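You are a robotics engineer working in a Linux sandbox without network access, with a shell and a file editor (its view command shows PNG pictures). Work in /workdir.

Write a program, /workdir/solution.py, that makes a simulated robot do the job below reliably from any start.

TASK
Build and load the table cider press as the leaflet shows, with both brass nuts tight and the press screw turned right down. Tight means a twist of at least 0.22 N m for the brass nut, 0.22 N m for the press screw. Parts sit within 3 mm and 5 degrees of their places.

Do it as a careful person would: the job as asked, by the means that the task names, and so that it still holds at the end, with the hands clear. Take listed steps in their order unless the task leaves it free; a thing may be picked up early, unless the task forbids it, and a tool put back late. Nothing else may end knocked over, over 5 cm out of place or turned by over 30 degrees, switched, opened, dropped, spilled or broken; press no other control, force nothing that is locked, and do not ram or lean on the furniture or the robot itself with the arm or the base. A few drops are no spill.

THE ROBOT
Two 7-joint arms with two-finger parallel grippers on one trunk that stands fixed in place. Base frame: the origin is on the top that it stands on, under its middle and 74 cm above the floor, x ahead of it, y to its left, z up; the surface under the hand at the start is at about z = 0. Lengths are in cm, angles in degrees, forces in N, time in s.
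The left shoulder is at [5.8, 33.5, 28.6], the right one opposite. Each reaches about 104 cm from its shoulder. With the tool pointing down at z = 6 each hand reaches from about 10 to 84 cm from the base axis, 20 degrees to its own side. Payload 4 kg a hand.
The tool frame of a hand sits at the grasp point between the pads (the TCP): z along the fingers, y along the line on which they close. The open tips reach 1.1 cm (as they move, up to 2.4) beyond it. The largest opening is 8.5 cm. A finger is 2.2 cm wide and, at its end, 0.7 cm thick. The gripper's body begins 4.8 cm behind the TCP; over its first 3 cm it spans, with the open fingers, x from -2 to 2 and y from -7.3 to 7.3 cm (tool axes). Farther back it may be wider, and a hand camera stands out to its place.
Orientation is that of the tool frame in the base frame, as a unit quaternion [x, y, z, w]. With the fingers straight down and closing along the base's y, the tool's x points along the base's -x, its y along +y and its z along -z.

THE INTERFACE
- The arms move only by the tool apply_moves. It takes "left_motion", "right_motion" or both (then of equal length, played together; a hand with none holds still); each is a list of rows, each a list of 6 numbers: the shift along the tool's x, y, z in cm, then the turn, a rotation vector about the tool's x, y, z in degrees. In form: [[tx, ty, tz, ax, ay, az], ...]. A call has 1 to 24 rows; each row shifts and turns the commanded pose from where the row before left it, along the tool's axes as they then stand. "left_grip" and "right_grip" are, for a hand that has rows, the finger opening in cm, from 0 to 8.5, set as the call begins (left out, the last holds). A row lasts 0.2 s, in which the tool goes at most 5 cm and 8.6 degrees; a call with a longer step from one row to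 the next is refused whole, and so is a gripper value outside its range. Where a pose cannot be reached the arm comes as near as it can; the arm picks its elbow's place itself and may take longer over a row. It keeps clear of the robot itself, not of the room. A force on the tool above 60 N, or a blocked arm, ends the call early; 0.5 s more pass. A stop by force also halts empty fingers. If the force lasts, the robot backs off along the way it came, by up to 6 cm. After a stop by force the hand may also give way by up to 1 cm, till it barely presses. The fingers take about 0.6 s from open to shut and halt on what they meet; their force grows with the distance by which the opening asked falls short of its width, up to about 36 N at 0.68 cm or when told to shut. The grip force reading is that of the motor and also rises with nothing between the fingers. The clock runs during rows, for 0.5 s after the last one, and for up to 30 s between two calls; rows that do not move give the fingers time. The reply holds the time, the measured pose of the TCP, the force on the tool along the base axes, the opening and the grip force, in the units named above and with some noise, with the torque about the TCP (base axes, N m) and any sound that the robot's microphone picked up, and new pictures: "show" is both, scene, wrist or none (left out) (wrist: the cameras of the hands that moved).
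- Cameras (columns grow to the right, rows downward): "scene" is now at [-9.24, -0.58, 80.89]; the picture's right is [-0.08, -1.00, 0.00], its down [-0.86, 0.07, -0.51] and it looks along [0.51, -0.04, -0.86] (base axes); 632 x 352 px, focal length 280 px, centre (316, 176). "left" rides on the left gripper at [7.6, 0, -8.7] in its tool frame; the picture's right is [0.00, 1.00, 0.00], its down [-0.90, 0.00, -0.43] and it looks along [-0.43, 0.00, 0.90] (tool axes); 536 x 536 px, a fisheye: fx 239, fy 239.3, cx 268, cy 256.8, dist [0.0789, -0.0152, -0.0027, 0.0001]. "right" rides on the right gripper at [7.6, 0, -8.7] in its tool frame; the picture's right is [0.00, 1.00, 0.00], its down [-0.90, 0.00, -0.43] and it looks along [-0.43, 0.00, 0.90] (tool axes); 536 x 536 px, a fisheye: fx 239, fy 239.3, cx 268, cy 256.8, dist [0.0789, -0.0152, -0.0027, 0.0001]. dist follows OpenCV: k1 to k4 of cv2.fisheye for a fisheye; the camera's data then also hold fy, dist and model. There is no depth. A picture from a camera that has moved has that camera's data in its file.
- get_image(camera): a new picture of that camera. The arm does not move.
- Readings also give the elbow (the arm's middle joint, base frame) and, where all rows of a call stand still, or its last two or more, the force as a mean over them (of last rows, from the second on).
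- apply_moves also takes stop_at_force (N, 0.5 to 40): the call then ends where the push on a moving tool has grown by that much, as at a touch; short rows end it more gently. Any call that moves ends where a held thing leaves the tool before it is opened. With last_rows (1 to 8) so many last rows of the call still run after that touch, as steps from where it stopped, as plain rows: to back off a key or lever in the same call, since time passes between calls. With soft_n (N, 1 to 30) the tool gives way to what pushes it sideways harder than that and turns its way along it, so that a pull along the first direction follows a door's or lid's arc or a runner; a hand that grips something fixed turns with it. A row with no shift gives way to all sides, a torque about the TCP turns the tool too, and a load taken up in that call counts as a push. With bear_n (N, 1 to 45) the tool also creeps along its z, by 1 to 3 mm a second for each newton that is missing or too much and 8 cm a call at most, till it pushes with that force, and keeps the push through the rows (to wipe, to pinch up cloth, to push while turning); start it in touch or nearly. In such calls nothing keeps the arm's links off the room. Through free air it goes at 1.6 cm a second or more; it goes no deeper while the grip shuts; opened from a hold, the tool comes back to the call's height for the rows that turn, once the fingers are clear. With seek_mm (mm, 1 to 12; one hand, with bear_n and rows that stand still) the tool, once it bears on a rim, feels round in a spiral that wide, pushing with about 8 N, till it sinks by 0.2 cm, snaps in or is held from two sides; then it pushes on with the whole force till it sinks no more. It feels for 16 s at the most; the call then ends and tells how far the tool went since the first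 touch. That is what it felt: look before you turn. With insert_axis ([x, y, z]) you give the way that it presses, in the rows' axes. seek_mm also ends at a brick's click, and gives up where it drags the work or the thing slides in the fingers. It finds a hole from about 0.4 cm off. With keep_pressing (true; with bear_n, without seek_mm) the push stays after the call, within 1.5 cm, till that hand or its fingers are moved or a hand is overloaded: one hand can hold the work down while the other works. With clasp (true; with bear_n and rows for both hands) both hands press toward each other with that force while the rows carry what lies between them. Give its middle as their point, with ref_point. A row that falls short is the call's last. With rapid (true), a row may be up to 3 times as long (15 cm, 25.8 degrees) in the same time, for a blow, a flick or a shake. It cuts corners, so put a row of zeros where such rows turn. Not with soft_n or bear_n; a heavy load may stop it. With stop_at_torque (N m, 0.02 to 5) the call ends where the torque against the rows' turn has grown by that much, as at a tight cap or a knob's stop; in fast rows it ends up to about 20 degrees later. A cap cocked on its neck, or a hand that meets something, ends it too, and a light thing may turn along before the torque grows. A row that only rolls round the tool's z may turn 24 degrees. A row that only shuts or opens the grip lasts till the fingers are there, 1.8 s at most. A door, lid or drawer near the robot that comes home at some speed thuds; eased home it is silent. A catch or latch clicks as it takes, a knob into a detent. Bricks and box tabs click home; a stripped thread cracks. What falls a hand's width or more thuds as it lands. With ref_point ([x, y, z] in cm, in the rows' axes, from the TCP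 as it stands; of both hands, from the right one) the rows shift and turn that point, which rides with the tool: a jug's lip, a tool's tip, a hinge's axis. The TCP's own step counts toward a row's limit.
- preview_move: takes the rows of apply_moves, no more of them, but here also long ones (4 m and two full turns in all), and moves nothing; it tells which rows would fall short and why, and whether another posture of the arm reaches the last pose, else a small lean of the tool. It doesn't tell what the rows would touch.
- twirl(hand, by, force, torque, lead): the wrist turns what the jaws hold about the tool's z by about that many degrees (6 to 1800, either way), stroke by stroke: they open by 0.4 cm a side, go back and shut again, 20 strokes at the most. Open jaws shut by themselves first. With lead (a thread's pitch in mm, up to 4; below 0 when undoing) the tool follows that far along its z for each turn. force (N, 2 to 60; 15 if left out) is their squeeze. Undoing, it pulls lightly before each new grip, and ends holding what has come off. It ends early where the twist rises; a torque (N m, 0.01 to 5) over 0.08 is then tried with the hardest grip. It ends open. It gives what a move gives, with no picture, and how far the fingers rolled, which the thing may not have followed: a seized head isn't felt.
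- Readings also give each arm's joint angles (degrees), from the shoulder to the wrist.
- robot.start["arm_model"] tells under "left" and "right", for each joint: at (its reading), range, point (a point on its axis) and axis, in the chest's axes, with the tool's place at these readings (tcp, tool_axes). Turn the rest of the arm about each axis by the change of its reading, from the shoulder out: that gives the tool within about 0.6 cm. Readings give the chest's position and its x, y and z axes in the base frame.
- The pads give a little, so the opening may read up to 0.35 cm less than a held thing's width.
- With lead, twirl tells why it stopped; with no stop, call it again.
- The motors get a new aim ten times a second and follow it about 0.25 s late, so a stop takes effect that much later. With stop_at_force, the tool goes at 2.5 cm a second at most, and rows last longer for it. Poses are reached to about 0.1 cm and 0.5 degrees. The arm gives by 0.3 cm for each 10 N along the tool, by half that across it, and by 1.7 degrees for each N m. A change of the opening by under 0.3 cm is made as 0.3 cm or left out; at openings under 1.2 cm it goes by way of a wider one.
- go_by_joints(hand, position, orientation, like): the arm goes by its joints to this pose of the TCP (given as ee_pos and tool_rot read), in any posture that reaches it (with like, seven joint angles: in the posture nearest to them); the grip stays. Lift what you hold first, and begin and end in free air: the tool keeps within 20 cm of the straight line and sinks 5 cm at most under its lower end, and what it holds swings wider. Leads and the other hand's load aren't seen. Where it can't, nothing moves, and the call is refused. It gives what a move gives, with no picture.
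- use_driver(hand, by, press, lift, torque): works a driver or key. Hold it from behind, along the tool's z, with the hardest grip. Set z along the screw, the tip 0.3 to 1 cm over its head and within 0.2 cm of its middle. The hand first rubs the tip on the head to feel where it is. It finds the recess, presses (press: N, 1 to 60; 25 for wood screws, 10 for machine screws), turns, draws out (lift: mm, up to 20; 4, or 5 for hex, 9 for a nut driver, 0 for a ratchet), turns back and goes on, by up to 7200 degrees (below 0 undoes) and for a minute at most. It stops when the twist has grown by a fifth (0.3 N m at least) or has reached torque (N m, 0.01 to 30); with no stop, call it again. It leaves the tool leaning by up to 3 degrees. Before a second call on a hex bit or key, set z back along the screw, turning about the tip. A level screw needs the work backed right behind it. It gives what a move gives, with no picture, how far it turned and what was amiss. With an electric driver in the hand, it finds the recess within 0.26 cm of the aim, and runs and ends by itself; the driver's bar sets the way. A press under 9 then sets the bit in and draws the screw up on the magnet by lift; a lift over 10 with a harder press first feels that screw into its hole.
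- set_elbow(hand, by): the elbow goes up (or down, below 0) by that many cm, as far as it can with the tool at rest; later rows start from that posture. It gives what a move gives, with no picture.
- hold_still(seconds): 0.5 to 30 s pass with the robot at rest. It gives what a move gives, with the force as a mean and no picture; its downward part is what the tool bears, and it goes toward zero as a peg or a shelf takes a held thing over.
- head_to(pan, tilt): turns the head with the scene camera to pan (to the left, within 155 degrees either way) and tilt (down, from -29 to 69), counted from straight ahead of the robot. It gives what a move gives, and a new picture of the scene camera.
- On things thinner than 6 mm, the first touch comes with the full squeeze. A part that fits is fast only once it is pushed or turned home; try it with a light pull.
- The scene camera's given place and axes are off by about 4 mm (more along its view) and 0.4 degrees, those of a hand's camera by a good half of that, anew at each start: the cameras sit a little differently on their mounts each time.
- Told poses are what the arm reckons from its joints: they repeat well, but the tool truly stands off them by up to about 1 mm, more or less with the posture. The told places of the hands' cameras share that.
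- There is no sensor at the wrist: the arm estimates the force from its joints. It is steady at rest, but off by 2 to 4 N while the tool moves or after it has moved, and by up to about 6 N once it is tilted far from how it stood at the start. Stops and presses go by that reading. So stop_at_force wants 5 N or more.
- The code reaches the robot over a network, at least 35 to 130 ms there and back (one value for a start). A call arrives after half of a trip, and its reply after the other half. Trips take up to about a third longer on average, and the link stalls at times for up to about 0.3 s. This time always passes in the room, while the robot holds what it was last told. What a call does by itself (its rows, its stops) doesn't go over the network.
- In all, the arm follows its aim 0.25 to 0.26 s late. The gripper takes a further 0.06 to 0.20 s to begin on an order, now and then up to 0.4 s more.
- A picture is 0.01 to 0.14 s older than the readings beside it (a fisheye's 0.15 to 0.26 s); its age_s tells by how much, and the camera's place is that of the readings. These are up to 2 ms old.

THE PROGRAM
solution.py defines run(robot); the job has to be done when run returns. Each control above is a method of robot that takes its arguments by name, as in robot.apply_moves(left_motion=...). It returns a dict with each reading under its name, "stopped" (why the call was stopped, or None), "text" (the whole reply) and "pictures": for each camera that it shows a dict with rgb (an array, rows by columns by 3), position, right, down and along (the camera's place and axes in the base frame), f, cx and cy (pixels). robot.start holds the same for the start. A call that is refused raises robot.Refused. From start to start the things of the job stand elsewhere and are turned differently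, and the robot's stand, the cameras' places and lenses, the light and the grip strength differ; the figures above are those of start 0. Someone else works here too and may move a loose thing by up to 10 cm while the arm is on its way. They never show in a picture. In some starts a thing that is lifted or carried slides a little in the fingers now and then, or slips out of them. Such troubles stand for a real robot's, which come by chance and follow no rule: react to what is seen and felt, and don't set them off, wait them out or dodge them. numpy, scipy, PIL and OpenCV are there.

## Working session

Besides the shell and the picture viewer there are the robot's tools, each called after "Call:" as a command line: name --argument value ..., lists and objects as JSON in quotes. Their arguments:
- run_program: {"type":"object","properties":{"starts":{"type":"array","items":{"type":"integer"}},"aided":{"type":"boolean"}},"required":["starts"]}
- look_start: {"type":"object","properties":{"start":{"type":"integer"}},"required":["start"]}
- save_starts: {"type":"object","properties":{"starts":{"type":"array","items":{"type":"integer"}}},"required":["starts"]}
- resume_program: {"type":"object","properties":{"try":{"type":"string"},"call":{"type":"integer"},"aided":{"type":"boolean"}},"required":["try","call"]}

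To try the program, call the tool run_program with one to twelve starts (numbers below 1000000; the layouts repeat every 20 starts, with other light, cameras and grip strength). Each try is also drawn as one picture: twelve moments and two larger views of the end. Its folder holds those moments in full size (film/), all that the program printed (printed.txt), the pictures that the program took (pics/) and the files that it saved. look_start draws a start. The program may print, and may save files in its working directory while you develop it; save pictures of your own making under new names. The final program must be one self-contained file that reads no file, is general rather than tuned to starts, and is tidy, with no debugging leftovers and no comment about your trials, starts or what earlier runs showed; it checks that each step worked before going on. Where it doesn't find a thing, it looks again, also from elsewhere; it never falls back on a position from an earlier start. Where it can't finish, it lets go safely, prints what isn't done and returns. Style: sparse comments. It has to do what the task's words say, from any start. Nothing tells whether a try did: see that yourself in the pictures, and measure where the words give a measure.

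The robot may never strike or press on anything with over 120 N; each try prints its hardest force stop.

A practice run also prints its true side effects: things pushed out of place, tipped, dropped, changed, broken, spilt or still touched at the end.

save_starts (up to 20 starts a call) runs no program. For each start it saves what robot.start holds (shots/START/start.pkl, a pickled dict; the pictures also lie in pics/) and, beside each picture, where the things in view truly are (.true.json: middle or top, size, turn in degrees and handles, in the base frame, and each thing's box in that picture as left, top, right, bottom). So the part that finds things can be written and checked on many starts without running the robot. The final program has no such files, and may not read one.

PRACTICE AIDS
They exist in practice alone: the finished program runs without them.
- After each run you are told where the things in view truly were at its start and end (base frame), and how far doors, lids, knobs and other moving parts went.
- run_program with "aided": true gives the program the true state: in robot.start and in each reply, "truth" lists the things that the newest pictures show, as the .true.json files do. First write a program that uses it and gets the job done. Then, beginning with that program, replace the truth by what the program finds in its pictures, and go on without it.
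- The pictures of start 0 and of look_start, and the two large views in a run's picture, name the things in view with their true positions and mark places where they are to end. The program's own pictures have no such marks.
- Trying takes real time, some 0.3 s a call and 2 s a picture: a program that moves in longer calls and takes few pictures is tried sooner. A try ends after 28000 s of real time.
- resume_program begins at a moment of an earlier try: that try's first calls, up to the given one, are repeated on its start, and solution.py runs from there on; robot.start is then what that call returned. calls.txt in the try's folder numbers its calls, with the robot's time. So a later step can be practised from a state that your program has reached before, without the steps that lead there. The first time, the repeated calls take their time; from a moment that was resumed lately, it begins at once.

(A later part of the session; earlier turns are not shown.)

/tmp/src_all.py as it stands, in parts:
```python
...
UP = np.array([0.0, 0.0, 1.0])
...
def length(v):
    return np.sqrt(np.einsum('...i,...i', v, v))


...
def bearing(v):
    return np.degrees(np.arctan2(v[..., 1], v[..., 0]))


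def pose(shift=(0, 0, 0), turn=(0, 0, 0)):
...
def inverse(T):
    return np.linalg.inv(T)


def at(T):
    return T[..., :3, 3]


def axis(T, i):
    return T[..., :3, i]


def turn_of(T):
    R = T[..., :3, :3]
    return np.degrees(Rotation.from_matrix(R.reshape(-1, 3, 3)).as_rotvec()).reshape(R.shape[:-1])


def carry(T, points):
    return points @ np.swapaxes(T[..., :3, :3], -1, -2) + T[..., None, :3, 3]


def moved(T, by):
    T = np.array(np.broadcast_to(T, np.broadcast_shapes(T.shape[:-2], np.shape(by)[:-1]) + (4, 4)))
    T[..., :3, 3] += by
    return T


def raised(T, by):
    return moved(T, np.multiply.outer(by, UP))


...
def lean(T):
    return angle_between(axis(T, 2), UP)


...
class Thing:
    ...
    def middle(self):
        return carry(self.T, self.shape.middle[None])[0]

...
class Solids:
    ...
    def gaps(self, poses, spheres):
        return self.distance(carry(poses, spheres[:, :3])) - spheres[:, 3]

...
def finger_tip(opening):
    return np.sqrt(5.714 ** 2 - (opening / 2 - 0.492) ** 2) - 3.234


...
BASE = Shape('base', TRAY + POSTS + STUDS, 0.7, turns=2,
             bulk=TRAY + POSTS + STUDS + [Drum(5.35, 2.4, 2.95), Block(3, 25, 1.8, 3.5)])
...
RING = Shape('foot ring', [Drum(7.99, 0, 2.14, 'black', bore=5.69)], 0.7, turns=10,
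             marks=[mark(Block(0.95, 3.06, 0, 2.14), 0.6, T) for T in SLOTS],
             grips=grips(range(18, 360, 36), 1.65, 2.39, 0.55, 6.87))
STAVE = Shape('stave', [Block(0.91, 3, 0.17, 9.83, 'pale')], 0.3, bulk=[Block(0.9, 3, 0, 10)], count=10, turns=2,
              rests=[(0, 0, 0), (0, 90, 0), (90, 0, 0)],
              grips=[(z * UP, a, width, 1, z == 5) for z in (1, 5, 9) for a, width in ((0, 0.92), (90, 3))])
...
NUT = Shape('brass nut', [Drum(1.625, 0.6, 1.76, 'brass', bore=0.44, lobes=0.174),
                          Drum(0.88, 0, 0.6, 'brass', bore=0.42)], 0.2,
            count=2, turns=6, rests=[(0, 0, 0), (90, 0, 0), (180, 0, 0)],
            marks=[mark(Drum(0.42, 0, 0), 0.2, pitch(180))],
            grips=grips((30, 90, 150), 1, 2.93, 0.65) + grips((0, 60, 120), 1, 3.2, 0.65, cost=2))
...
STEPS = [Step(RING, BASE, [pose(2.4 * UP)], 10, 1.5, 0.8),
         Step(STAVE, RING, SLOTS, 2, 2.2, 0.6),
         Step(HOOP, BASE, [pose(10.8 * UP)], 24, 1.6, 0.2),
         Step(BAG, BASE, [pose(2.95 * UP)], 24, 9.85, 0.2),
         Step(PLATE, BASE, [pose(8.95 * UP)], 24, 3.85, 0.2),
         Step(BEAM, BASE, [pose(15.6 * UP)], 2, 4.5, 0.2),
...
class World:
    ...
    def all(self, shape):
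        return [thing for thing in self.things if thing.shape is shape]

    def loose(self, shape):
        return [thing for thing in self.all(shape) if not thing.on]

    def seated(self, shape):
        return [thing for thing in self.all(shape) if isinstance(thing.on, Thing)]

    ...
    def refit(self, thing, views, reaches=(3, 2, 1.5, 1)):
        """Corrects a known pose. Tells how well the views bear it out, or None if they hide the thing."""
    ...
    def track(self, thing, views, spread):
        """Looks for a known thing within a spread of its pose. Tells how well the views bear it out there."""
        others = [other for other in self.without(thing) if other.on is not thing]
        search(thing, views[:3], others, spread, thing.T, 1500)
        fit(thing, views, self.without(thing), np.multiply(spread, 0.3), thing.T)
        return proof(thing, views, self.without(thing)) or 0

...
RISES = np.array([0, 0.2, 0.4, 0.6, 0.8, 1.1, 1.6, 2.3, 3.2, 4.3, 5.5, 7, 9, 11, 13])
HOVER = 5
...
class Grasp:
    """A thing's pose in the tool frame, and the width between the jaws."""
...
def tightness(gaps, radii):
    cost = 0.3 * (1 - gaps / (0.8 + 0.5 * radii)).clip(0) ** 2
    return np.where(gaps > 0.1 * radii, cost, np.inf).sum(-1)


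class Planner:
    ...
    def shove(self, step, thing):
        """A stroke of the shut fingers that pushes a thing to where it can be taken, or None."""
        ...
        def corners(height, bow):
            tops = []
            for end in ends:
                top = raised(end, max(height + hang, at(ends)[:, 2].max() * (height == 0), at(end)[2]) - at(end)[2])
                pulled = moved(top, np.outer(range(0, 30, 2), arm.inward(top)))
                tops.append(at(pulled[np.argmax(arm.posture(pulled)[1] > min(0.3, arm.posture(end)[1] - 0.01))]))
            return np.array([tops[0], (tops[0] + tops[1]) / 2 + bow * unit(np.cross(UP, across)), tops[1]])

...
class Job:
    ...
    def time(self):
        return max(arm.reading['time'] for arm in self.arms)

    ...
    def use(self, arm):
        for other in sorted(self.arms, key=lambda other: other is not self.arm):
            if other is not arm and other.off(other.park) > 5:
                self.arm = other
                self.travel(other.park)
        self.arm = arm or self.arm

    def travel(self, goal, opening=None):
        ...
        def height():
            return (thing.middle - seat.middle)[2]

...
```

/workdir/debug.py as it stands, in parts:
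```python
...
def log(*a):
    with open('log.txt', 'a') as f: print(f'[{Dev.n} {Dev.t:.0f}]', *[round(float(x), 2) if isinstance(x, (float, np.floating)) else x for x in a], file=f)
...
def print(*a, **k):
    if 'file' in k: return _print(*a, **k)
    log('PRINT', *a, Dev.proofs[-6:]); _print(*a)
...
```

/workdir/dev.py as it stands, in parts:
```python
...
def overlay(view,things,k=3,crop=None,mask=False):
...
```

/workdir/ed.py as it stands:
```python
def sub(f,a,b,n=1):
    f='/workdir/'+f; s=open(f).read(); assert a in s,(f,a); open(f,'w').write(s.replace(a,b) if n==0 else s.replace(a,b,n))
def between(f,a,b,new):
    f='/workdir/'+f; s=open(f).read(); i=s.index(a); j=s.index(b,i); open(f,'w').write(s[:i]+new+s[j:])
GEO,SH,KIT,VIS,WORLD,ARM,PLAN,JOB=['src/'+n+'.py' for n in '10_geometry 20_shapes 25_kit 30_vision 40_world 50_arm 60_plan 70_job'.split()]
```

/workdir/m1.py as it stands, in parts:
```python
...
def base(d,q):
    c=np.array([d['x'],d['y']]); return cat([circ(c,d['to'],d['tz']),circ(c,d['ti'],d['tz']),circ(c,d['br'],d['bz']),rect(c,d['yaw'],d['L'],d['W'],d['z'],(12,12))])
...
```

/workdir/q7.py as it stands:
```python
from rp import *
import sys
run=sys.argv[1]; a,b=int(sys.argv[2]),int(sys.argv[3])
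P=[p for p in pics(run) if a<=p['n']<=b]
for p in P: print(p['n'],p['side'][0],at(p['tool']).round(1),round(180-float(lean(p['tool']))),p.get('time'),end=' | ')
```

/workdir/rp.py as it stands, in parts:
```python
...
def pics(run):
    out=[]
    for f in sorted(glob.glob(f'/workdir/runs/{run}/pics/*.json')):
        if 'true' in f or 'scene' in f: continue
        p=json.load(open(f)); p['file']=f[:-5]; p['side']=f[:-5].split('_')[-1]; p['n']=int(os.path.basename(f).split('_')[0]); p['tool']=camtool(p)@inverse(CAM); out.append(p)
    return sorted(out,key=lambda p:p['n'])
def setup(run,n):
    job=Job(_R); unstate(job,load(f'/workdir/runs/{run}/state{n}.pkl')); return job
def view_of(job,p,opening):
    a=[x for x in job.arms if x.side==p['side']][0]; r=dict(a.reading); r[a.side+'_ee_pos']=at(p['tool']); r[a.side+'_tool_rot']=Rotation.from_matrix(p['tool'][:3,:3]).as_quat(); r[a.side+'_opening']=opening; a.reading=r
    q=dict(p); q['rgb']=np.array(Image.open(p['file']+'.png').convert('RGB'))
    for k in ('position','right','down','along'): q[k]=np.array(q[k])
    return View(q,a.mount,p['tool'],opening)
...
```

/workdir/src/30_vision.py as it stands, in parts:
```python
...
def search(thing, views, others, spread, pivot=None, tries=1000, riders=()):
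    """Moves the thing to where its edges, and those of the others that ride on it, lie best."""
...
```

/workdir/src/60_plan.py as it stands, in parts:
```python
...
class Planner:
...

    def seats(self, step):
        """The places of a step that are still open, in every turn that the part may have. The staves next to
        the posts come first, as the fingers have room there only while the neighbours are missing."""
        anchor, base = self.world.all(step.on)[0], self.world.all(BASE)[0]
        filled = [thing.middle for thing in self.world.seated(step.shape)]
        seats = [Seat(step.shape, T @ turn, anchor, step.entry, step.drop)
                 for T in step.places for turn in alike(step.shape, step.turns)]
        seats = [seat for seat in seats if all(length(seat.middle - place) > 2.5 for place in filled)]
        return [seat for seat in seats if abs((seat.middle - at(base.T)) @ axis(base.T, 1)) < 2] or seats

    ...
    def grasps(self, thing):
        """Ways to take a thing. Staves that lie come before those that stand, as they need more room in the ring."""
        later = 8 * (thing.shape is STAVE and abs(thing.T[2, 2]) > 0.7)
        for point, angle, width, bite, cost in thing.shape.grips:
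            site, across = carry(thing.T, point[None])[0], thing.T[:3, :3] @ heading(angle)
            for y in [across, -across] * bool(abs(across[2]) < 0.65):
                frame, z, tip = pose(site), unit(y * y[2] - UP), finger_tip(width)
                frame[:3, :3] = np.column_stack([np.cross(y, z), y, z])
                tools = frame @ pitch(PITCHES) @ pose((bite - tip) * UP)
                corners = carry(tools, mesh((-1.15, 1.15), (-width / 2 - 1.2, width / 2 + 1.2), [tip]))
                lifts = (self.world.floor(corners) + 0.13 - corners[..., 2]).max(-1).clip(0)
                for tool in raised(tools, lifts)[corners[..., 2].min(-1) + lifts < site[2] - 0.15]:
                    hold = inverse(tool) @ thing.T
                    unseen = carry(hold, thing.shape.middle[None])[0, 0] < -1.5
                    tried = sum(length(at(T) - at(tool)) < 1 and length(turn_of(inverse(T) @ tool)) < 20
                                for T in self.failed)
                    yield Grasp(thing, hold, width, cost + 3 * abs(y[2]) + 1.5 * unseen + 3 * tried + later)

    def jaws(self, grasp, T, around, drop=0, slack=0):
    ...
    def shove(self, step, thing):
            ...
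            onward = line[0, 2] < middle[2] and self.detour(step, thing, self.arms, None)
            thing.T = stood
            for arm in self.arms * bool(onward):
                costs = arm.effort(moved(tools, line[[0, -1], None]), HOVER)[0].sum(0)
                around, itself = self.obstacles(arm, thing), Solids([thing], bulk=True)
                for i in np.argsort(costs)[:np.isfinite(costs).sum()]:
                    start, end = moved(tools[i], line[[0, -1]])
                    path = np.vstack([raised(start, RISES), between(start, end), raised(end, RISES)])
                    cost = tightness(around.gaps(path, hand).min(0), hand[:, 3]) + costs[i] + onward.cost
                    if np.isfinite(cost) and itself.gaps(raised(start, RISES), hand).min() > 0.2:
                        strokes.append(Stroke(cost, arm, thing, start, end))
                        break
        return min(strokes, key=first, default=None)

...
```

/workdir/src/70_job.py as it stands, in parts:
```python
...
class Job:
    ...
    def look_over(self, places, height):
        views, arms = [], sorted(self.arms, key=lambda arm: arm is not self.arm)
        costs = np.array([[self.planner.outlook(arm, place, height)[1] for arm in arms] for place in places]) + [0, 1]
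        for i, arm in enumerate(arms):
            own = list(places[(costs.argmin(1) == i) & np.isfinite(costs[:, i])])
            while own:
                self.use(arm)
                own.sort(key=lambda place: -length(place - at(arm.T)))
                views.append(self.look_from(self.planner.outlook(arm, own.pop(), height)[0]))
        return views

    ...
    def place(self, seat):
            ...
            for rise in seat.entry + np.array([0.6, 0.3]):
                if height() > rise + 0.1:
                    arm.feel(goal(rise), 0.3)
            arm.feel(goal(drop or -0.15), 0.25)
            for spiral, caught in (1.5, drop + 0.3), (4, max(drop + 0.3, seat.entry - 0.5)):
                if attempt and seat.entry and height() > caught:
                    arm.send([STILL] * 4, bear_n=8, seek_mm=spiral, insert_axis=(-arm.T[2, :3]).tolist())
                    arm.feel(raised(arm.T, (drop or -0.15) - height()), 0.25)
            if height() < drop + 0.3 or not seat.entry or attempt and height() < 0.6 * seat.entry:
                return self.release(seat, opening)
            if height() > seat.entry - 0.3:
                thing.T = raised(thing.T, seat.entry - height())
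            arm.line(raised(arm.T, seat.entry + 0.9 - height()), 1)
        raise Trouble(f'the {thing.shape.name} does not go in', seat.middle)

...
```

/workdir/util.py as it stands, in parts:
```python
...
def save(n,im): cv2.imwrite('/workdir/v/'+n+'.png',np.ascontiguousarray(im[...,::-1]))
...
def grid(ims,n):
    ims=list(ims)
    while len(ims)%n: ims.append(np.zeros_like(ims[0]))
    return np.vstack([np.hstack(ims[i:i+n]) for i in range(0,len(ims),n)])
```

View /workdir/v/a.png

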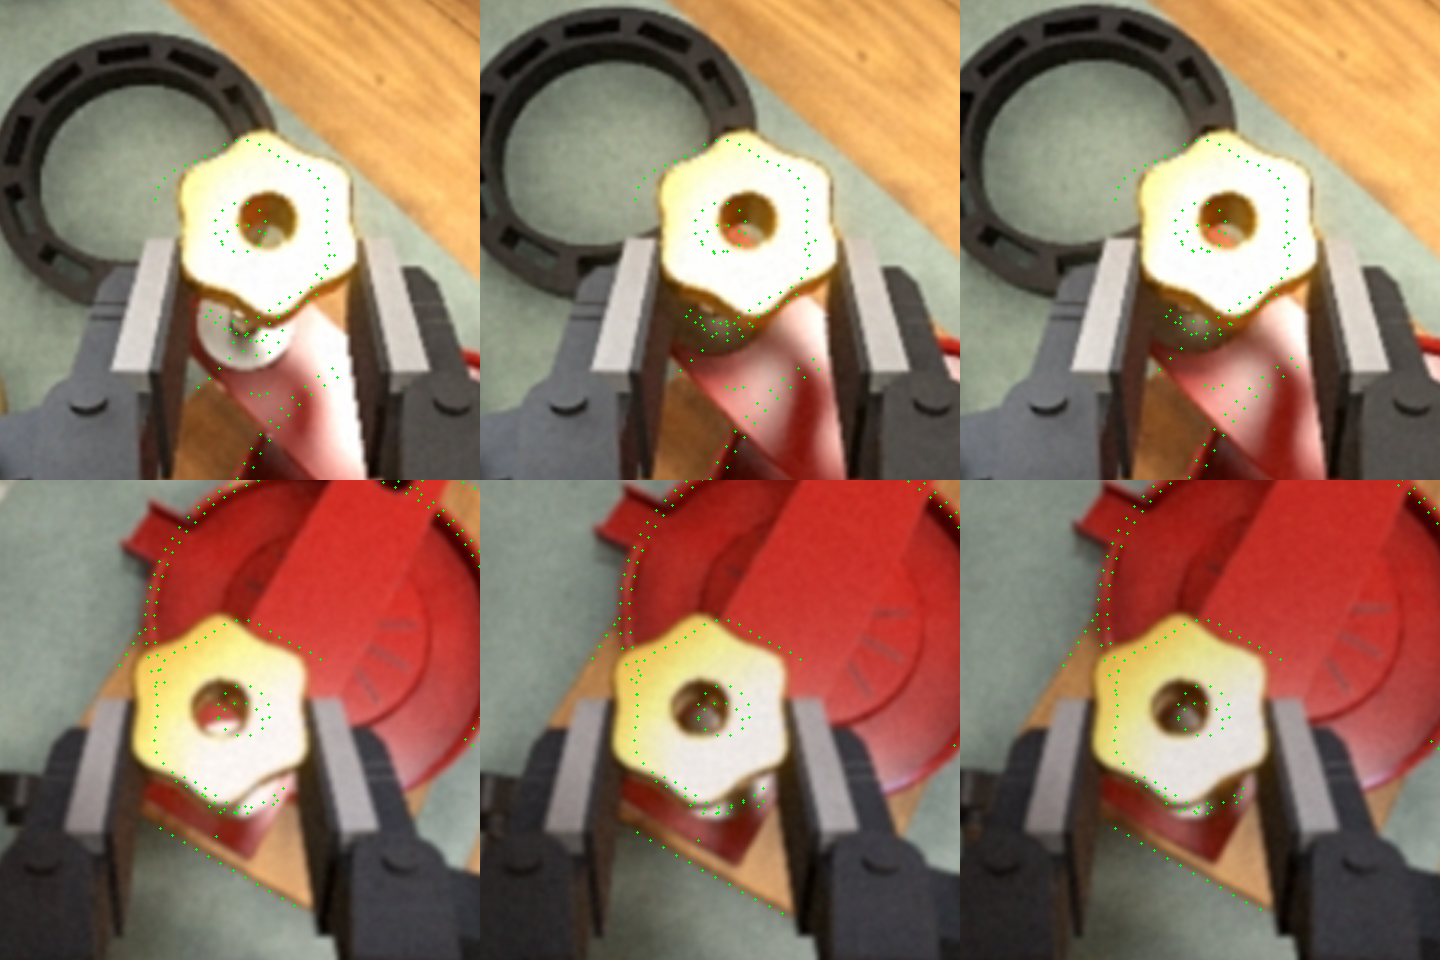

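```bash
cd /workdir; grep -v "set_elbow" runs/022_start75/log.txt | cut -c1-260 | sed -n '/RING est/,$p' | head -60; echo; grep -v "set_elbow" runs/022_start84/log.txt | cut -c1-420 | grep -B6 -A8 "PRINT" | head -120
```

```text
[269 491] RING est [-0.45  0.3 ] 0.15 base [ 42.79  -8.17   1.2    0.     0.   135.28]
[269 491]    true staves vs est base [ 0.09 -0.55  0.08] each [0.2 0.6 0.7 0.9 0.6 0.2 1.1 0.6 0.8 0.8]
[269 491]    true [('slotted foot ring', [42.8, -8.1, 4.7], None, 0)]
[269 491] TRUED
[269 491] RING est [-0.45  0.3 ] 0.15 base [ 42.79  -8.17   1.2    0.     0.   135.28]
[269 491]    true staves vs est base [ 0.09 -0.55  0.08] each [0.2 0.6 0.7 0.9 0.6 0.2 1.1 0.6 0.8 0.8]
[269 491]    true [('slotted foot ring', [42.8, -8.1, 4.7], None, 0)]
[269 491] DRAG right [ 36.97 -11.23   8.6 ] [ 0.28 -0.53  0.  ]
[276 506] RING est [-3.31  1.2 ] 0.15 base [ 42.79  -8.17   1.2    0.     0.   135.28]
[276 506]    true staves vs est base [ 0.09 -0.55  0.08] each [0.2 0.6 0.7 0.9 0.6 0.2 1.1 0.6 0.8 0.8]
[276 506]    true [('slotted foot ring', [42.8, -8.1, 4.7], None, 0)]
[276 506] DRAG right [45.87 -2.53  8.6 ] [-0.53  0.29  0.  ]
[287 524] RING est [0.07 1.11] 2.15 base [ 42.82  -8.14   1.2    0.     0.   135.27]
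[287 524]    true staves vs est base [0.55 0.69 2.28] each [3.1 2.2 2.8 1.3 3.6 2.1 2.5 2.8 2.4 4.1]
[287 524]    true [('slotted foot ring', [42.7, -8.1, 4.7], None, 0)]
[287 524] DRAG left [37.89 -3.81  8.6 ] [ 0.25  0.25 -0.  ]
[300 553] RING est [-0.02  4.53] 3.41 base [ 42.88  -8.27   1.2    0.     0.   134.46]
[300 553]    true staves vs est base [0.68 3.71 3.52] each [7.1 3.9 7.3 1.8 7.6 0.8 3.3 5.1 6.2 7.4]
[300 553]    true [('slotted foot ring', [42.6, -8.5, 4.7], None, 0)]
[300 553] DRAG left [37.68 -4.23  8.6 ] [ 0.59  0.6  -0.  ]
[311 576] RING est [-1.01  2.97] 0.59 base [ 42.84  -8.26   1.2    0.     0.   134.53]
[311 576]    true staves vs est base [-0.43  2.23  1.02] each [3.2 2.8 3.5 1.1 3.1 1.5 1.6 2.6 2.9 2.7]
[311 576]    true [('slotted foot ring', [42.7, -8.5, 4.7], None, 0)]
[311 576] DRAG left [36.22 -7.47  8.6 ] [ 0.15  0.35 -0.  ]
[322 596] RING est [-0.08  2.86] 0.2 base [ 42.87  -8.31   1.2    0.     0.   134.54]
[322 596]    true staves vs est base [0.5  2.07 0.52] each [3.1 1.9 2.4 1.7 2.3 1.3 1.8 2.8 2.2 2.6]
[322 596]    true [('slotted foot ring', [42.7, -8.4, 4.7], None, 0)]
[322 596] DRAG left [38.04 -3.9   8.6 ] [ 0.21  0.22 -0.  ]
[333 618] RING est [-0.63  2.9 ] -0.12 base [ 42.85  -8.28   1.2    0.     0.   134.58]
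[333 618]    true staves vs est base [0.01 2.02 0.07] each [1.7 2.  1.8 1.7 2.2 1.5 2.2 2.3 2.3 2.6]
[333 618]    true [('slotted foot ring', [42.7, -8.4, 4.7], None, 0)]
[333 618] DRAG left [49.27 -9.59  8.6 ] [ 0.16  0.26 -0.  ]
[344 640] RING est [-0.21  2.79] 0.04 base [ 42.86  -8.34   1.2    0.     0.   134.61]
[344 640]    true staves vs est base [0.49 1.64 0.21] each [1.4 1.6 2.  1.5 1.9 1.1 1.7 2.  1.9 2.3]
[344 640]    true [('slotted foot ring', [42.7, -8.4, 4.7], None, 0)]
[344 640] DRAG left [38.05 -3.92  8.6 ] [ 0.19  0.21 -0.  ]
[356 664] PRINT Not done: foot ring, out of line [('base', 0.35), ('base', 0.35), ('base', 0.35), ('base', 0.35), ('base', 0.35), ('base', 0.36)]
[356 664] RING est [-0.66  2.05] -0.76 base [ 42.79  -8.33   1.2    0.     0.   135.  ]
[356 664]    true staves vs est base [-0.02  1.22 -0.49] each [0.4 1.3 0.8 1.4 1.1 1.9 1.8 1.8 1.3 1.5]
[356 664]    true [('slotted foot ring', [42.7, -8.4, 4.7], None, 0)]
[356 664] TRUED
[356 664] BRING top hoop
[356 664]  plan right 2.74 [ 79.25 -26.13   2.18] w 1.76 tilt 0.0 0.0 to [42.79 -8.33 12.98] 
[359 677]  confirm [-0.07  0.   -0.  ] [(' hoop', 0.9)] err [-0.01 -0.02 -0.02] lean 0.0/0
[359 677]  plan right 1.56 [ 79.19 -26.12   2.18] w 1.76 tilt 0.0 0.0 to [42.79 -8.33 12.98] 
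[361 681]  confirm [-0.01 -0.    0.  ] [(' hoop', 0.83)] err [-0.02 -0.02 -0.02] lean 0.0/0
[365 687]  picked 1.76
[367 694]  sight hold [0.61 0.12 0.34] [ 0.1  -0.04 -0.09] seat [-0.18 -0.1   0.  ] [0.67, 0.2, 0.12, 0.15, 0.15, 0.67, 0.59] err [-0.1  -0.01 -0.02] lean 0.8/0
[370 697]  sight hold [-0.23  0.33 -0.46] [ 0.04  0.01 -0.01] seat [-0.02 -0.05  0.  ] [0.7, 0.67, 0.35, 0.17, 0.19, 0.7, 0.64] err [-0.08 -0.07  0.04] lean 0.6/0
[373 702]  release at [ 0.05 -0.02  0.06] F [-1.4, 0.5, 1.1]
[376 706]  seated [0.04 0.02 0.  ] [(' hoop', 0.68)] err [-0.06  0.04 -0.02] lean 0.0/0
[378 708] RING est [-0.66  2.05] -0.76 base [ 42.6   -8.48   1.2    0.     0.   136.24]
[378 708]    true staves vs est base [-0.32 -1.1  -1.8 ] each [3.4 1.8 3.2 1.  2.8 0.9 1.4 2.4 2.  3.4]
[378 708]    true [('slotted foot ring', [42.7, -8.4, 4.7], None, 0)]

[99 225]  seated [ 0.05 -0.01  0.  ] [('stave', 0.7)] err [ 0.05 -0.06  0.  ] lean 0.3/0
[99 225] BRING stave
[99 225]  plan left 7.93 [15.1  -6.33  0.45] w 3 tilt 36.0 54.0 to [45.75 -2.21  8.6 ] 
[102 234]  confirm [0.08 0.07 0.  ] [('stave', 0.9)] err [-0.02  0.05 -0.05] lean 90.0/90
[102 234]  plan left 7.12 [15.18 -6.25  0.45] w 3 tilt 36.0 54.0 to [45.75 -2.21  8.6 ] 
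[104 237]  confirm [ 0. -0.  0.] [('stave', 0.91)] err [-0.02  0.05 -0.05] lean 90.0/90
[108 243] PRINT Trying again: the jaws miss the stave [('stave', 0.91)]
[117 261] REVIEW (array([15.18, -6.25]), 22) missing ['brass nut'] top hoop [ 82.3 -28.3   2.2] 0.87 ; pulp bag [ 69.2 -12.2   5.2] 0.71 ; pressing plate [ 71.4 -47.6   3. ] 0.64 10; beam [54.8  3.9  2.2] 0.92 ; stave [14.3  7.3  6.2] 0.73 ; stave [ 7.8 11.2  6.2] 0.68 ; stave [31.  34.2  6.2] 0.67 ; stave [16.7 15.   6.2] 0.66 ; stave [ 9.8 17.1  6.2] 0.56 ; stave [13.  22.1  6.2] 0.70 ; stave [37.3 24.2  6.2] 0.70 
[117 261] BRING stave
[117 261]  plan left 8.05 [14.26  7.31  6.2 ] w 3 tilt 0.0 0.0 to [45.75 -2.21  8.6 ] 
[119 272]  confirm [-0.01 -0.04 -0.  ] [('stave', 0.92), ('stave', 0.83), ('stave', 0.31), ('stave', 0.68)] err [-0.14 -0.03  0.  ] lean 0.0/0
[119 272]  plan left 8.05 [14.26  7.27  6.2 ] w 3 tilt 0.0 0.0 to [45.75 -2.21  8.6 ] 
[121 275]  confirm [-0.01  0.02  0.  ] [('stave', 0.74), ('stave', 0.85), ('stave', 0.31), ('stave', 0.67)] err [-0.15 -0.    0.  ] lean 0.0/0
[125 282]  picked 3.0
[127 288]  sight hold [ 0. -0. -0.] [ 0.  0. -0.] seat [-0.08  0.02  0.  ] [0.42, 0.24, 0.21, 0.21, 0.26, 0.59] err [-0.04 -0.03 -0.03] lean 0.2/0
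--
[156 338] BRING stave
[156 338]  plan left 8.31 [31.05 34.19  6.2 ] w 0.92 tilt 0.0 0.0 to [36.16 -7.08  8.6 ] 
[158 342]  confirm [-0.05  0.   -0.  ] [('stave', 0.67)] err [-0.1  -0.01 -0.  ] lean 0.0/0
[158 342]  plan left 8.28 [31.   34.19  6.2 ] w 0.92 tilt 0.0 0.0 to [36.16 -7.08  8.6 ] 
[160 345]  confirm [ 0.01 -0.   -0.  ] [('stave', 0.78)] err [-0.09 -0.01 -0.  ] lean 0.0/0
[164 351]    call apply_moves {} [30.96 34.2  15.96] F [0.4, -0.2, -1.3] T [0.04, -0.02, 0.02] o 0.0 j7 48.1 stopped in row 5 (left hand): the held thing left the tool; the comman []
[164 351] PRINT Trying again: the stave slipped out [('stave', 0.78)]
[172 362] REVIEW (array([31.03, 34.15]), 22) missing [] top hoop [ 82.3 -28.3   2.2] 0.87 ; pulp bag [ 69.2 -12.2   5.2] 0.71 ; pressing plate [ 71.4 -47.6   3. ] 0.64 10; beam [54.8  3.9  2.2] 0.92 ; stave [ 7.7 11.2  6.2] 0.68 ; stave [16.7 15.   6.2] 0.66 ; stave [ 9.6 17.1  6.2] 0.56 ; stave [12.8 22.1  6.2] 0.70 ; brass nut [28.2 26.8  2.1] 0.76 ; washer [20.7 29.3  2.2] 0.61 ; washer [25.  33.6  2.2] 0.54 ; pre
[172 362] BRING stave
[172 362]  plan left 8.42 [30.9  34.15  6.2 ] w 0.92 tilt 0.0 0.0 to [36.16 -7.08  8.6 ] 
[174 367]  confirm [ 0.01 -0.01  0.  ] [('stave', 0.7)] err [-0.09 -0.06 -0.  ] lean 0.0/0
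[174 367]  plan left 8.3 [30.91 34.14  6.2 ] w 0.92 tilt 0.0 0.0 to [36.16 -7.08  8.6 ] 
[176 370]  confirm [-0.01 -0.    0.  ] [('stave', 0.84)] err [-0.1  -0.06 -0.  ] lean 0.0/0
[180 376]  picked 0.9
[183 384]  sight hold [ 0. -0.  0.] [-0.  0.  0.] seat [-0.08  0.01 -0.  ] [0.44, 0.31, 0.23, 0.19, 0.16, 0.63] err [0.02 0.06 0.01] lean 0.5/1
--
[283 578]  sight hold [-0.  0. -0.] [ 0. -0.  0.] seat [-0.01  0.04 -0.  ] [0.47, 0.51, 0.28, 0.51, 0.55, 0.71] err [ 0.03  0.01 -0.01] lean 0.4/0
[286 583]  release at [ 0.06  0.03 -0.01] F [-2.4, 0.3, 5.7]
[289 587]  seated [ 0.02 -0.03  0.  ] [('stave', 0.79)] err [-0.03 -0.02  0.  ] lean 0.3/0
[289 587] BRING stave
[289 587]  plan
[289 587] FREE stave
[297 629] PRINT Trying again: no way to take the stave where it was [('stave', 0.79)]
[305 643] REVIEW (array([10.68, -8.38]), 22) missing [] top hoop [ 82.3 -28.3   2.2] 0.87 ; pulp bag [ 69.2 -12.2   5.2] 0.71 ; pressing plate [ 71.4 -47.6   3. ] 0.64 10; beam [54.8  3.9  2.2] 0.92 ; brass nut [28.2 26.8  2.1] 0.76 ; washer [20.7 29.3  2.2] 0.61 ; washer [25.  33.6  2.2] 0.54 ; press screw [42.2 18.3  3. ] 0.57 73; stave [ 6.3 -7.2  0.5] 0.74 91; brass nut [37.6 30.8  0.9] 0.52 ;
[305 643] BRING stave
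[305 643]  plan
[305 643] FREE stave
[311 679] PRINT Trying again: no way to take the stave where it was [('stave', 0.79), ('rack', 0.89), ('stave', 0.69)]
[320 702] REVIEW (array([  9.51, -10.39]), 22) missing [] top hoop [ 82.3 -28.3   2.2] 0.87 ; pulp bag [ 69.2 -12.2   5.2] 0.71 ; pressing plate [ 71.4 -47.6   3. ] 0.64 10; beam [54.8  3.9  2.2] 0.92 ; brass nut [28.2 26.8  2.1] 0.76 ; washer [20.7 29.3  2.2] 0.61 ; washer [25.  33.6  2.2] 0.54 ; press screw [42.2 18.3  3. ] 0.57 73; stave [ 6.3 -7.2  0.5] 0.74 91; brass nut [37.6 30.8  0.9] 0.52 ;
[320 702] BRING stave
[320 702]  plan
[320 702] FREE stave
[327 743] PRINT Trying again: no way to take the stave where it was [('stave', 0.79), ('rack', 0.89), ('stave', 0.69), ('rack', 0.84), ('stave', 0.66)]
[335 757] REVIEW (array([10.7, -8.4]), 22) missing [] top hoop [ 82.3 -28.3   2.2] 0.87 ; pulp bag [ 69.2 -12.2   5.2] 0.71 ; pressing plate [ 71.4 -47.6   3. ] 0.64 10; beam [54.8  3.9  2.2] 0.92 ; brass nut [28.2 26.8  2.1] 0.76 ; washer [20.7 29.3  2.2] 0.61 ; washer [25.  33.6  2.2] 0.54 ; press screw [42.2 18.3  3. ] 0.57 73; stave [ 6.3 -7.2  0.5] 0.74 91; brass nut [37.6 30.8  0.9] 0.52 ;
[335 757] BRING stave
[335 757]  plan
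[335 757] FREE stave
[340 793] PRINT Trying again: no way to take the stave where it was [('rack', 0.89), ('stave', 0.69), ('rack', 0.84), ('stave', 0.66), ('rack', 0.91), ('stave', 0.77)]
[348 807] REVIEW (array([10.66, -8.39]), 22) missing [] top hoop [ 82.3 -28.3   2.2] 0.87 ; pulp bag [ 69.2 -12.2   5.2] 0.71 ; pressing plate [ 71.4 -47.6   3. ] 0.64 10; beam [54.8  3.9  2.2] 0.92 ; brass nut [28.2 26.8  2.1] 0.76 ; washer [20.7 29.3  2.2] 0.61 ; washer [25.  33.6  2.2] 0.54 ; press screw [42.2 18.3  3. ] 0.57 73; stave [ 6.3 -7.2  0.5] 0.74 91; brass nut [37.6 30.8  0.9] 0.52 ;
[348 807] BRING stave
[348 807]  plan
[348 807] FREE stave
[353 843] PRINT Trying again: no way to take the stave where it was [('rack', 0.84), ('stave', 0.66), ('rack', 0.91), ('stave', 0.77), ('rack', 0.9), ('stave', 0.72)]
[361 857] REVIEW (array([10.66, -8.41]), 22) missing [] top hoop [ 82.3 -28.3   2.2] 0.87 ; pulp bag [ 69.2 -12.2   5.2] 0.71 ; pressing plate [ 71.4 -47.6   3. ] 0.64 10; beam [54.8  3.9  2.2] 0.92 ; brass nut [28.2 26.8  2.1] 0.76 ; washer [20.7 29.3  2.2] 0.61 ; washer [25.  33.6  2.2] 0.54 ; press screw [42.2 18.3  3. ] 0.57 73; brass nut [37.6 30.8  0.9] 0.52 ; stave [ 12.1 -11.1   0.5] 0.73 ;
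[361 857] BRING stave
[361 857]  plan left 6.77 [ 12.12 -11.1    0.45] w 3 tilt 36.0 54.0 to [ 56.86 -32.09   6.2 ] SPOT
[364 869]  confirm [0.07 0.03 0.  ] [('stave', 0.92)] err [-0.01  0.04 -0.05] lean 90.0/90
[364 869]  plan left 6.56 [ 12.19 -11.06   0.45] w 3 tilt 36.0 54.0 to [ 56.86 -32.09   6.2 ] SPOT
[366 872]  confirm [0.03 0.04 0.  ] [('stave', 0.9)] err [ 0.02  0.07 -0.05] lean 90.0/90
[370 879]  picked 3.0
[374 892]  sight hold [0. 0. 0.] [-0. -0.  0.] seat [0. 0. 0.] [0.93, 0.58, 0.34, 0.3, 0.28, 0.54, 0.34, 0.32, 0.1, 0.15, 0.11, 0.08, 0.08, 0.21, 0.04, 0.03, 0.12, 0.22, 0.04, 0.1, 0.09] err [0.02 0.02 0.03] lean 0.3/180
```

```bash
cd /workdir; cut -c1-330 runs/022_start84/log.txt | sed -n '/^\[289 587\] BRING/,/^\[364/p' | grep -v REVIEW; sed -n 289,298p runs/022_start84/calls.txt; cat > s4.py <<'EOF'
from rp import *
job=setup('022_start84',305); W=job.world; P=job.planner
for th in W.loose(STAVE):
    print(th.middle, axis(th.T,2), axis(th.T,0))
    t=time.time(); s=P.shove(STEPS[1],th); print(time.time()-t)
    print(s.cost,s.arm.side,at(s.start),at(s.end),180-lean(s.start),axis(s.start,0),axis(s.start,1), at(s.start@pose(finger_tip(0)*UP)),at(s.end@pose(finger_tip(0)*UP)))
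EOF
OMP_NUM_THREADS=1 python3 s4.py; OMP_NUM_THREADS=1 python3 q7.py 022_start84 335 440
```

```text
[289 587] BRING stave
[289 587]  plan
[289 587] FREE stave
[292 616]    call set_elbow {'by': 20} [ 3.08 -6.68  7.71] F [0.4, 3.9, -0.1] T [-0.55, 0.27, 0.32] o 0.0 j7 -30.1  ['left hand out of reach, approached as far as the arm can: row 1']
[297 629] PRINT Trying again: no way to take the stave where it was [('stave', 0.79)]
[305 643] BRING stave
[305 643]  plan
[305 643] FREE stave
[311 679] PRINT Trying again: no way to take the stave where it was [('stave', 0.79), ('rack', 0.89), ('stave', 0.69)]
[320 702] BRING stave
[320 702]  plan
[320 702] FREE stave
[327 743] PRINT Trying again: no way to take the stave where it was [('stave', 0.79), ('rack', 0.89), ('stave', 0.69), ('rack', 0.84), ('stave', 0.66)]
[335 757] BRING stave
[335 757]  plan
[335 757] FREE stave
[340 793] PRINT Trying again: no way to take the stave where it was [('rack', 0.89), ('stave', 0.69), ('rack', 0.84), ('stave', 0.66), ('rack', 0.91), ('stave', 0.77)]
[348 807] BRING stave
[348 807]  plan
[348 807] FREE stave
[353 843] PRINT Trying again: no way to take the stave where it was [('rack', 0.84), ('stave', 0.66), ('rack', 0.91), ('stave', 0.77), ('rack', 0.9), ('stave', 0.72)]
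[361 857] BRING stave
[361 857]  plan left 6.77 [ 12.12 -11.1    0.45] w 3 tilt 36.0 54.0 to [ 56.86 -32.09   6.2 ] SPOT
[364 869]  confirm [0.07 0.03 0.  ] [('stave', 0.92)] err [-0.01  0.04 -0.05] lean 90.0/90
289 586.9 s apply_moves
290 609.4 s apply_moves
291 614.6 s apply_moves
292 616.3 s set_elbow
293 620.3 s apply_moves
294 625.7 s apply_moves
295 626.5 s apply_moves
296 627.5 s apply_moves
297 629.1 s apply_moves
298 632.3 s apply_moves
[ 6.33 -7.21  0.54] [ 0.78  0.63 -0.01] [-0.02  0.01 -1.  ]
18.388642072677612
11.685403796780903 left [ 4.48 -5.89  2.82] [ 10.84 -12.25   2.82] 36.0 [ 0.4  -0.7  -0.59] [-0.87 -0.5   0.  ] [ 3.75 -4.64  0.83] [ 10.12 -11.     0.83]
342 l [14.9 -6.  22.3] 0 None | 344 l [14.6  7.2 22.3] 0 None | 346 l [  7.  -10.2  20.7] 15 None | 348 l [ 14.1 -16.4  22.3] 0 None | 357 l [ 14.6 -15.5  22.2] 0 None | 359 l [22.1 -5.2 22.4] 0 None | 361 l [14.5  5.  22.3] 0 None | 364 r [  4.5 -15.6  22.3] 0 None | 375 l [14.6 -6.4 22.3] 0 None | 377 l [15.   7.  22.3] 0 None | 379 l [  7.2 -10.   20.8] 15 None | 381 l [ 13.7 -16.2  22.3] 0 None | 389 l [15.1 -5.3 22.3] 0 None | 391 l [13.9  7.4 22.3] 0 None | 393 l [  6.9 -10.9  20.6] 15 None | 395 l [ 14.7 -16.7  22.4] 0 None | 403 l [14.8 -5.9 22.3] 0 None | 405 l [14.5  7.2 22.3] 1 None | 407 l [  7.  -10.4  20.6] 15 None | 409 l [ 14.1 -16.5  22.3] 0 None | 412 l [  7.9 -15.5  17.7] 36 None | 414 l [ 12.8 -10.4   7.7] 36 None | 423 l [ 54.9 -31.   10.6] 54 None | 426 l [ 54.8 -31.    8.1] 54 None | 432 l [ 54.7 -30.9  11.8] 54 None | 436 r [ 53.5 -38.1  20.7] 0 None | 438 r [ 57.  -32.2  16.7] 0 None | 
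```

```bash
cd /workdir; cat > e30.py <<'EOF'
from ed import *
sub(PLAN,"""                for tool in raised(tools, lifts)[corners[..., 2].min(-1) + lifts < site[2] - 0.15]:
                    hold = inverse(tool) @ thing.T
                    unseen = carry(hold, thing.shape.middle[None])[0, 0] < -1.5
                    tried = sum(length(at(T) - at(tool)) < 1 and length(turn_of(inverse(T) @ tool)) < 20
                                for T in self.failed)
                    yield Grasp(thing, hold, width, cost + 3 * abs(y[2]) + 1.5 * unseen + 3 * tried + later)
""","""                for tool in moved(tools, np.outer(lifts, z / z[2]))[corners[..., 2].min(-1) + lifts < site[2] - 0.15]:
                    hold = inverse(tool) @ thing.T
                    unseen = carry(hold, thing.shape.middle[None])[0, 0] < -1.5
                    yield Grasp(thing, hold, width, cost + 5 * abs(y[2]) + 1.5 * unseen + 3 * self.tried(tool) + later)
""")
sub(PLAN,"""    def seats(self, step):""","""    def tried(self, tool):
        return sum(length(at(T) - at(tool)) < 1 and length(turn_of(inverse(T) @ tool)) < 20 for T in self.failed)

    def seats(self, step):""")
sub(PLAN,"""                    cost = tightness(around.gaps(path, hand).min(0), hand[:, 3]) + costs[i] + onward.cost
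                    if np.isfinite(cost) and itself.gaps(raised(start, RISES), hand).min() > 0.2:
""","""                    gaps = around.gaps(path, hand).min(0) - 0.4 * (hand[:, 3] - hand[0, 3])
                    cost = tightness(gaps, hand[:, 3]) + costs[i] + onward.cost
                    if np.isfinite(cost) and itself.gaps(path[:len(RISES)], hand).min() > 0.2 and not self.tried(start):
""")
sub(JOB,"""        self.use(arm)
        self.travel(raised(start, HOVER), 0)
""","""        self.planner.failed.append(start)
        self.use(arm)
        self.travel(raised(start, HOVER), 0)
""")
sub(JOB,"""            if height() < drop + 0.3 or not seat.entry or attempt and height() < 0.6 * seat.entry:
""","""            guided = attempt and thing.shape is not NUT and height() < 0.6 * seat.entry
            if height() < drop + 0.3 or guided or not seat.entry:
""")
EOF
python3 e30.py; ls runs/022_start75/*.pkl | tail -30 | tr '\n' ' '; OMP_NUM_THREADS=1 python3 q7.py 022_start75 300 450
```

```text
runs/022_start75/state104.pkl runs/022_start75/state115.pkl runs/022_start75/state123.pkl runs/022_start75/state134.pkl runs/022_start75/state142.pkl runs/022_start75/state154.pkl runs/022_start75/state162.pkl runs/022_start75/state173.pkl runs/022_start75/state181.pkl runs/022_start75/state192.pkl runs/022_start75/state200.pkl runs/022_start75/state217.pkl runs/022_start75/state225.pkl runs/022_start75/state237.pkl runs/022_start75/state245.pkl runs/022_start75/state269.pkl runs/022_start75/state356.pkl runs/022_start75/state36.pkl runs/022_start75/state365.pkl runs/022_start75/state44.pkl runs/022_start75/state55.pkl runs/022_start75/state63.pkl runs/022_start75/state74.pkl runs/022_start75/state82.pkl runs/022_start75/state96.pkl 304 r [ 43.7 -14.7  19. ] 12 None | 306 r [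 32.8 -15.5  23.3] 0 None | 308 r [39.8 -8.5 23.2] 0 None | 325 r [ 50.1 -11.1  23.2] 0 None | 327 r [ 43.1 -18.2  23.3] 0 None | 339 l [39.2 -4.3 23.3] 0 None | 341 l [42.6  1.9 23.3] 0 None | 351 l [39.3 -4.3 23.2] 0 None | 353 l [42.6  1.7 23.3] 0 None | 363 l [39.2 -4.4 23.2] 0 None | 365 l [42.6  1.7 23.3] 0 None | 374 l [39.3 -4.4 23.3] 0 None | 376 l [42.5  1.6 23.3] 0 None | 386 l [ 42.6 -11.4  23.3] 0 None | 388 l [ 32.8 -15.7  23.3] 0 None | 399 l [39.3 -4.4 23.3] 0 None | 401 l [46.3  2.7 23.3] 0 None | 404 r [ 69.7 -23.6  16.1] 0 None | 406 r [ 73.1 -29.7   9.3] 0 None | 412 r [ 37.8 -13.4  20. ] 0 None | 416 r [ 37.8 -13.6  17.7] 1 None | 422 r [ 37.8 -13.5  20. ] 0 None | 424 r [36.1 -4.8 25.3] 0 None | 
```

```bash
cd /workdir; cat > s5.py <<'EOF'
from rp import *
run='022_start75'; P={p['n']:p for p in pics(run)}
ims=[]
for ns in ((306,308),(325,327),(339,341),(351,353),(386,388),(399,401)):
    job=setup(run,269); W=job.world; base=W.all(BASE)[0]
    V=[view_of(job,P[n],2.7) for n in ns]
    s=W.refit(base,V); a=np.r_[at(base.T)[:2],bearing(axis(base.T,0))]
    t=time.time(); s2=W.track(base,V,[.5,.5,0,0,0,2]); b=np.r_[at(base.T)[:2],bearing(axis(base.T,0))]
    print(ns,round(s,2),a,round(s2,2),b,round(time.time()-t,1), at(W.all(RING)[0].local))
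    if ns[0] in (306,339): ims+=[overlay(v,[base]+W.seated(STAVE),2,(at(base.T)+5*UP,700)) for v in V]
save('a',grid(ims,2))
EOF
OMP_NUM_THREADS=1 python3 s5.py
```

```text
(306, 308) 0.66 [ 42.79  -8.17 135.28] 0.65 [ 42.79  -8.17 135.28] 0.9 [-0.04  0.03  2.4 ]
(325, 327) 0.64 [ 42.82  -8.14 135.26] 0.64 [ 42.82  -8.14 135.26] 0.9 [-0.04  0.03  2.4 ]
(339, 341) 0.37 [ 42.88  -8.29 134.56] 0.74 [ 42.63  -8.6  136.58] 0.9 [-0.04  0.03  2.4 ]
(351, 353) 0.36 [ 42.83  -8.27 134.62] 0.74 [ 42.61  -8.55 136.41] 0.9 [-0.04  0.03  2.4 ]
(386, 388) 0.36 [ 42.81  -8.37 134.93] 0.67 [ 42.63  -8.6  136.4 ] 0.8 [-0.04  0.03  2.4 ]
(399, 401) 0.37 [ 42.8   -8.32 134.93] 0.71 [ 42.63  -8.56 136.42] 0.8 [-0.04  0.03  2.4 ]
```

View /workdir/v/a.png

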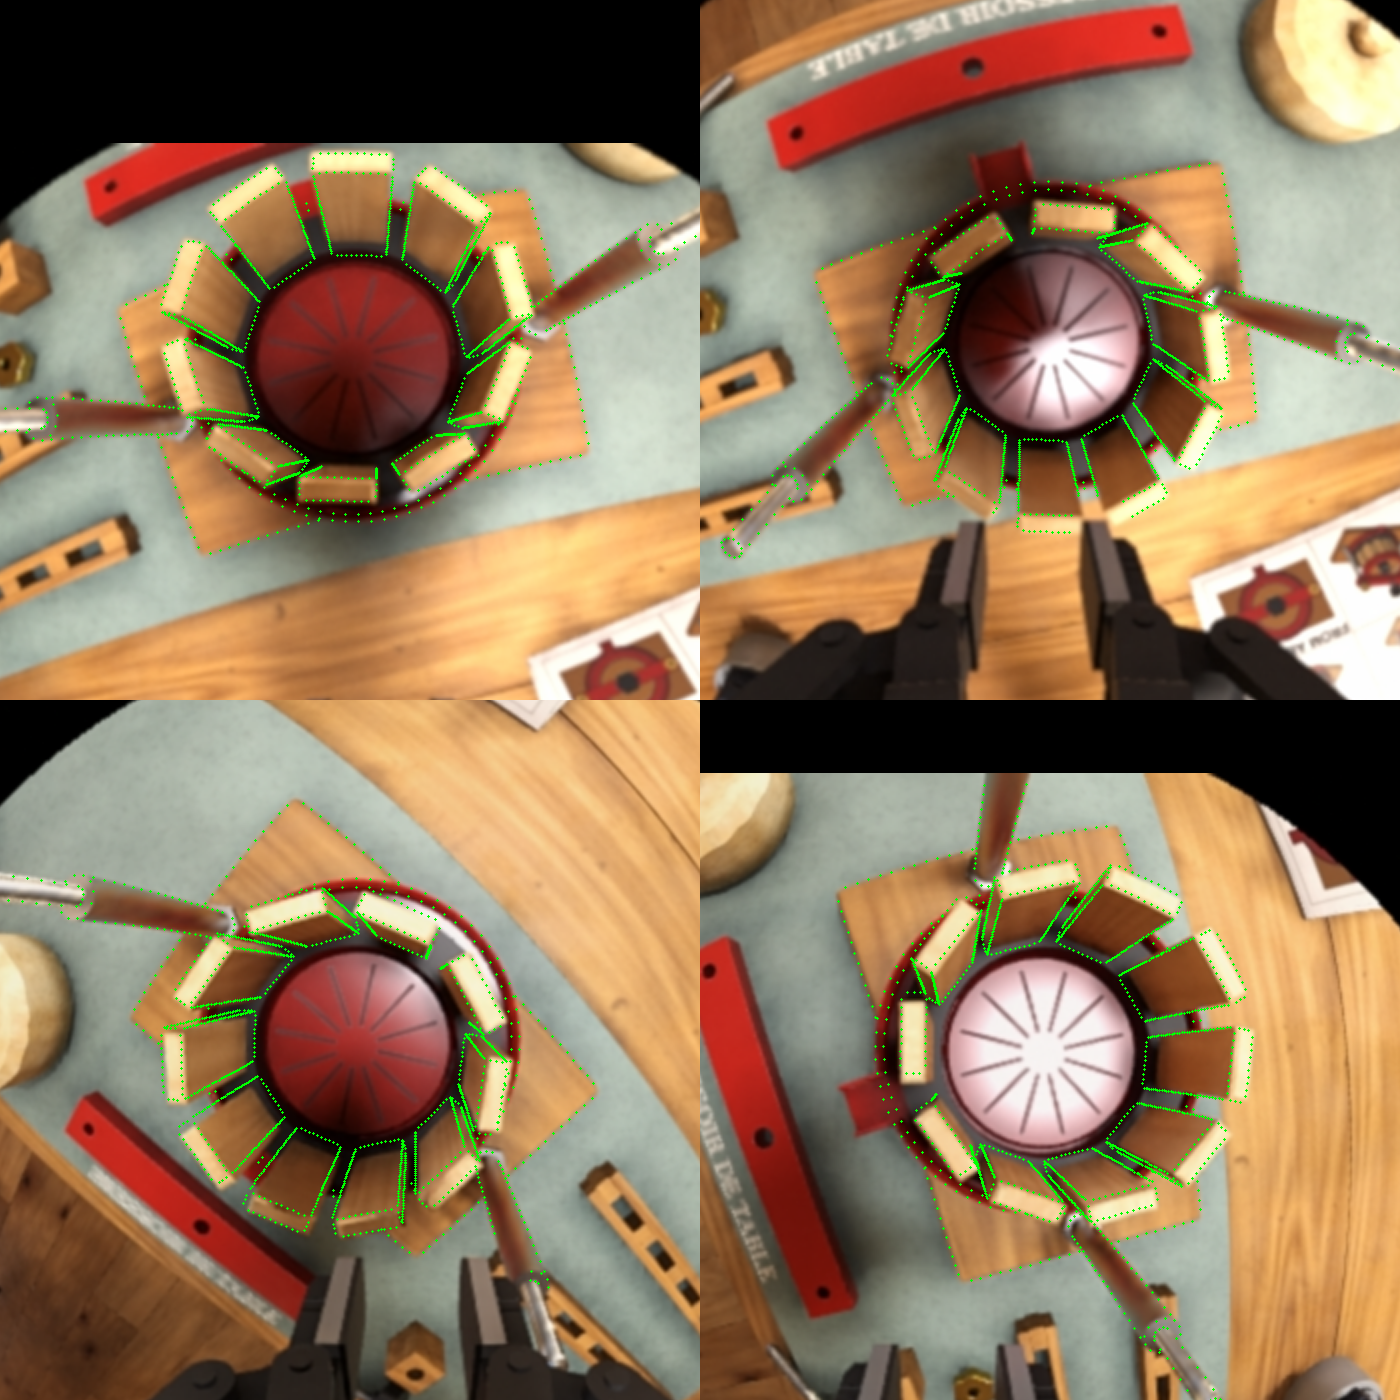

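```bash
cd /workdir; cat > s6.py <<'EOF'
import glob,re,collections,numpy as np
D=collections.defaultdict(list)
for f in glob.glob('runs/02[02]_*/log.txt')+glob.glob('runs/019_*/log.txt'):
    cur=None;spot=False
    for l in open(f):
        if 'BRING' in l: cur=l.split('BRING ')[1].strip()
        if ' plan ' in l: spot='SPOT' in l
        if 'PRINT' in l: spot=True
        if 'sight hold' in l and not spot:
            m=re.search(r'seat \[.*?\] \[(.*?)\]',l); v=m.group(1).split(',')[-1].strip()
            D[cur].append(-1 if v=='None' else float(v))
for k,v in D.items():
    v=np.array(v); print(k,len(v),'none',(v<0).sum(),np.percentile(v[v>=0],[0,2,10,50]).round(2),(v[v>=0]<.47).sum())
EOF
python3 s6.py; sed -n '/^def search/,/^def /p' src/30_vision.py
```

```text
beam 36 none 16 [0.57 0.57 0.59 0.7 ] 0
washer 73 none 0 [0.5  0.54 0.57 0.67] 0
brass nut 61 none 7 [0.5  0.51 0.54 0.62] 0
foot ring 36 none 0 [0.54 0.57 0.62 0.66] 0
stave 380 none 0 [0.46 0.52 0.61 0.76] 2
top hoop 34 none 0 [0.54 0.55 0.58 0.66] 0
pulp bag 24 none 0 [0.6  0.61 0.64 0.68] 0
pressing plate 24 none 0 [0.58 0.58 0.6  0.66] 0
press screw 25 none 0 [0.59 0.6  0.63 0.72] 0
def search(thing, views, others, spread, pivot=None, tries=1000, riders=()):
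    """Moves the thing to where its edges, and those of the others that ride on it, lie best."""
    solids, back = Solids(others + [thing]), inverse(thing.T)
    shown = [(view, part.shape, back @ part.T, view.open_edges(part, solids)[3])
             for view in views for part in (thing, *riders)]
    thing.T = climb(lambda T: sum(view.merit(shape, T @ local, opened) for view, shape, local, opened in shown),
                    thing.T, pose(thing.middle) if pivot is None else pivot, spread, tries)


def fit(thing, views, others, spread, pivot=None, reaches=(3, 2, 1.5, 1), calibrate=False, riders=()):
```

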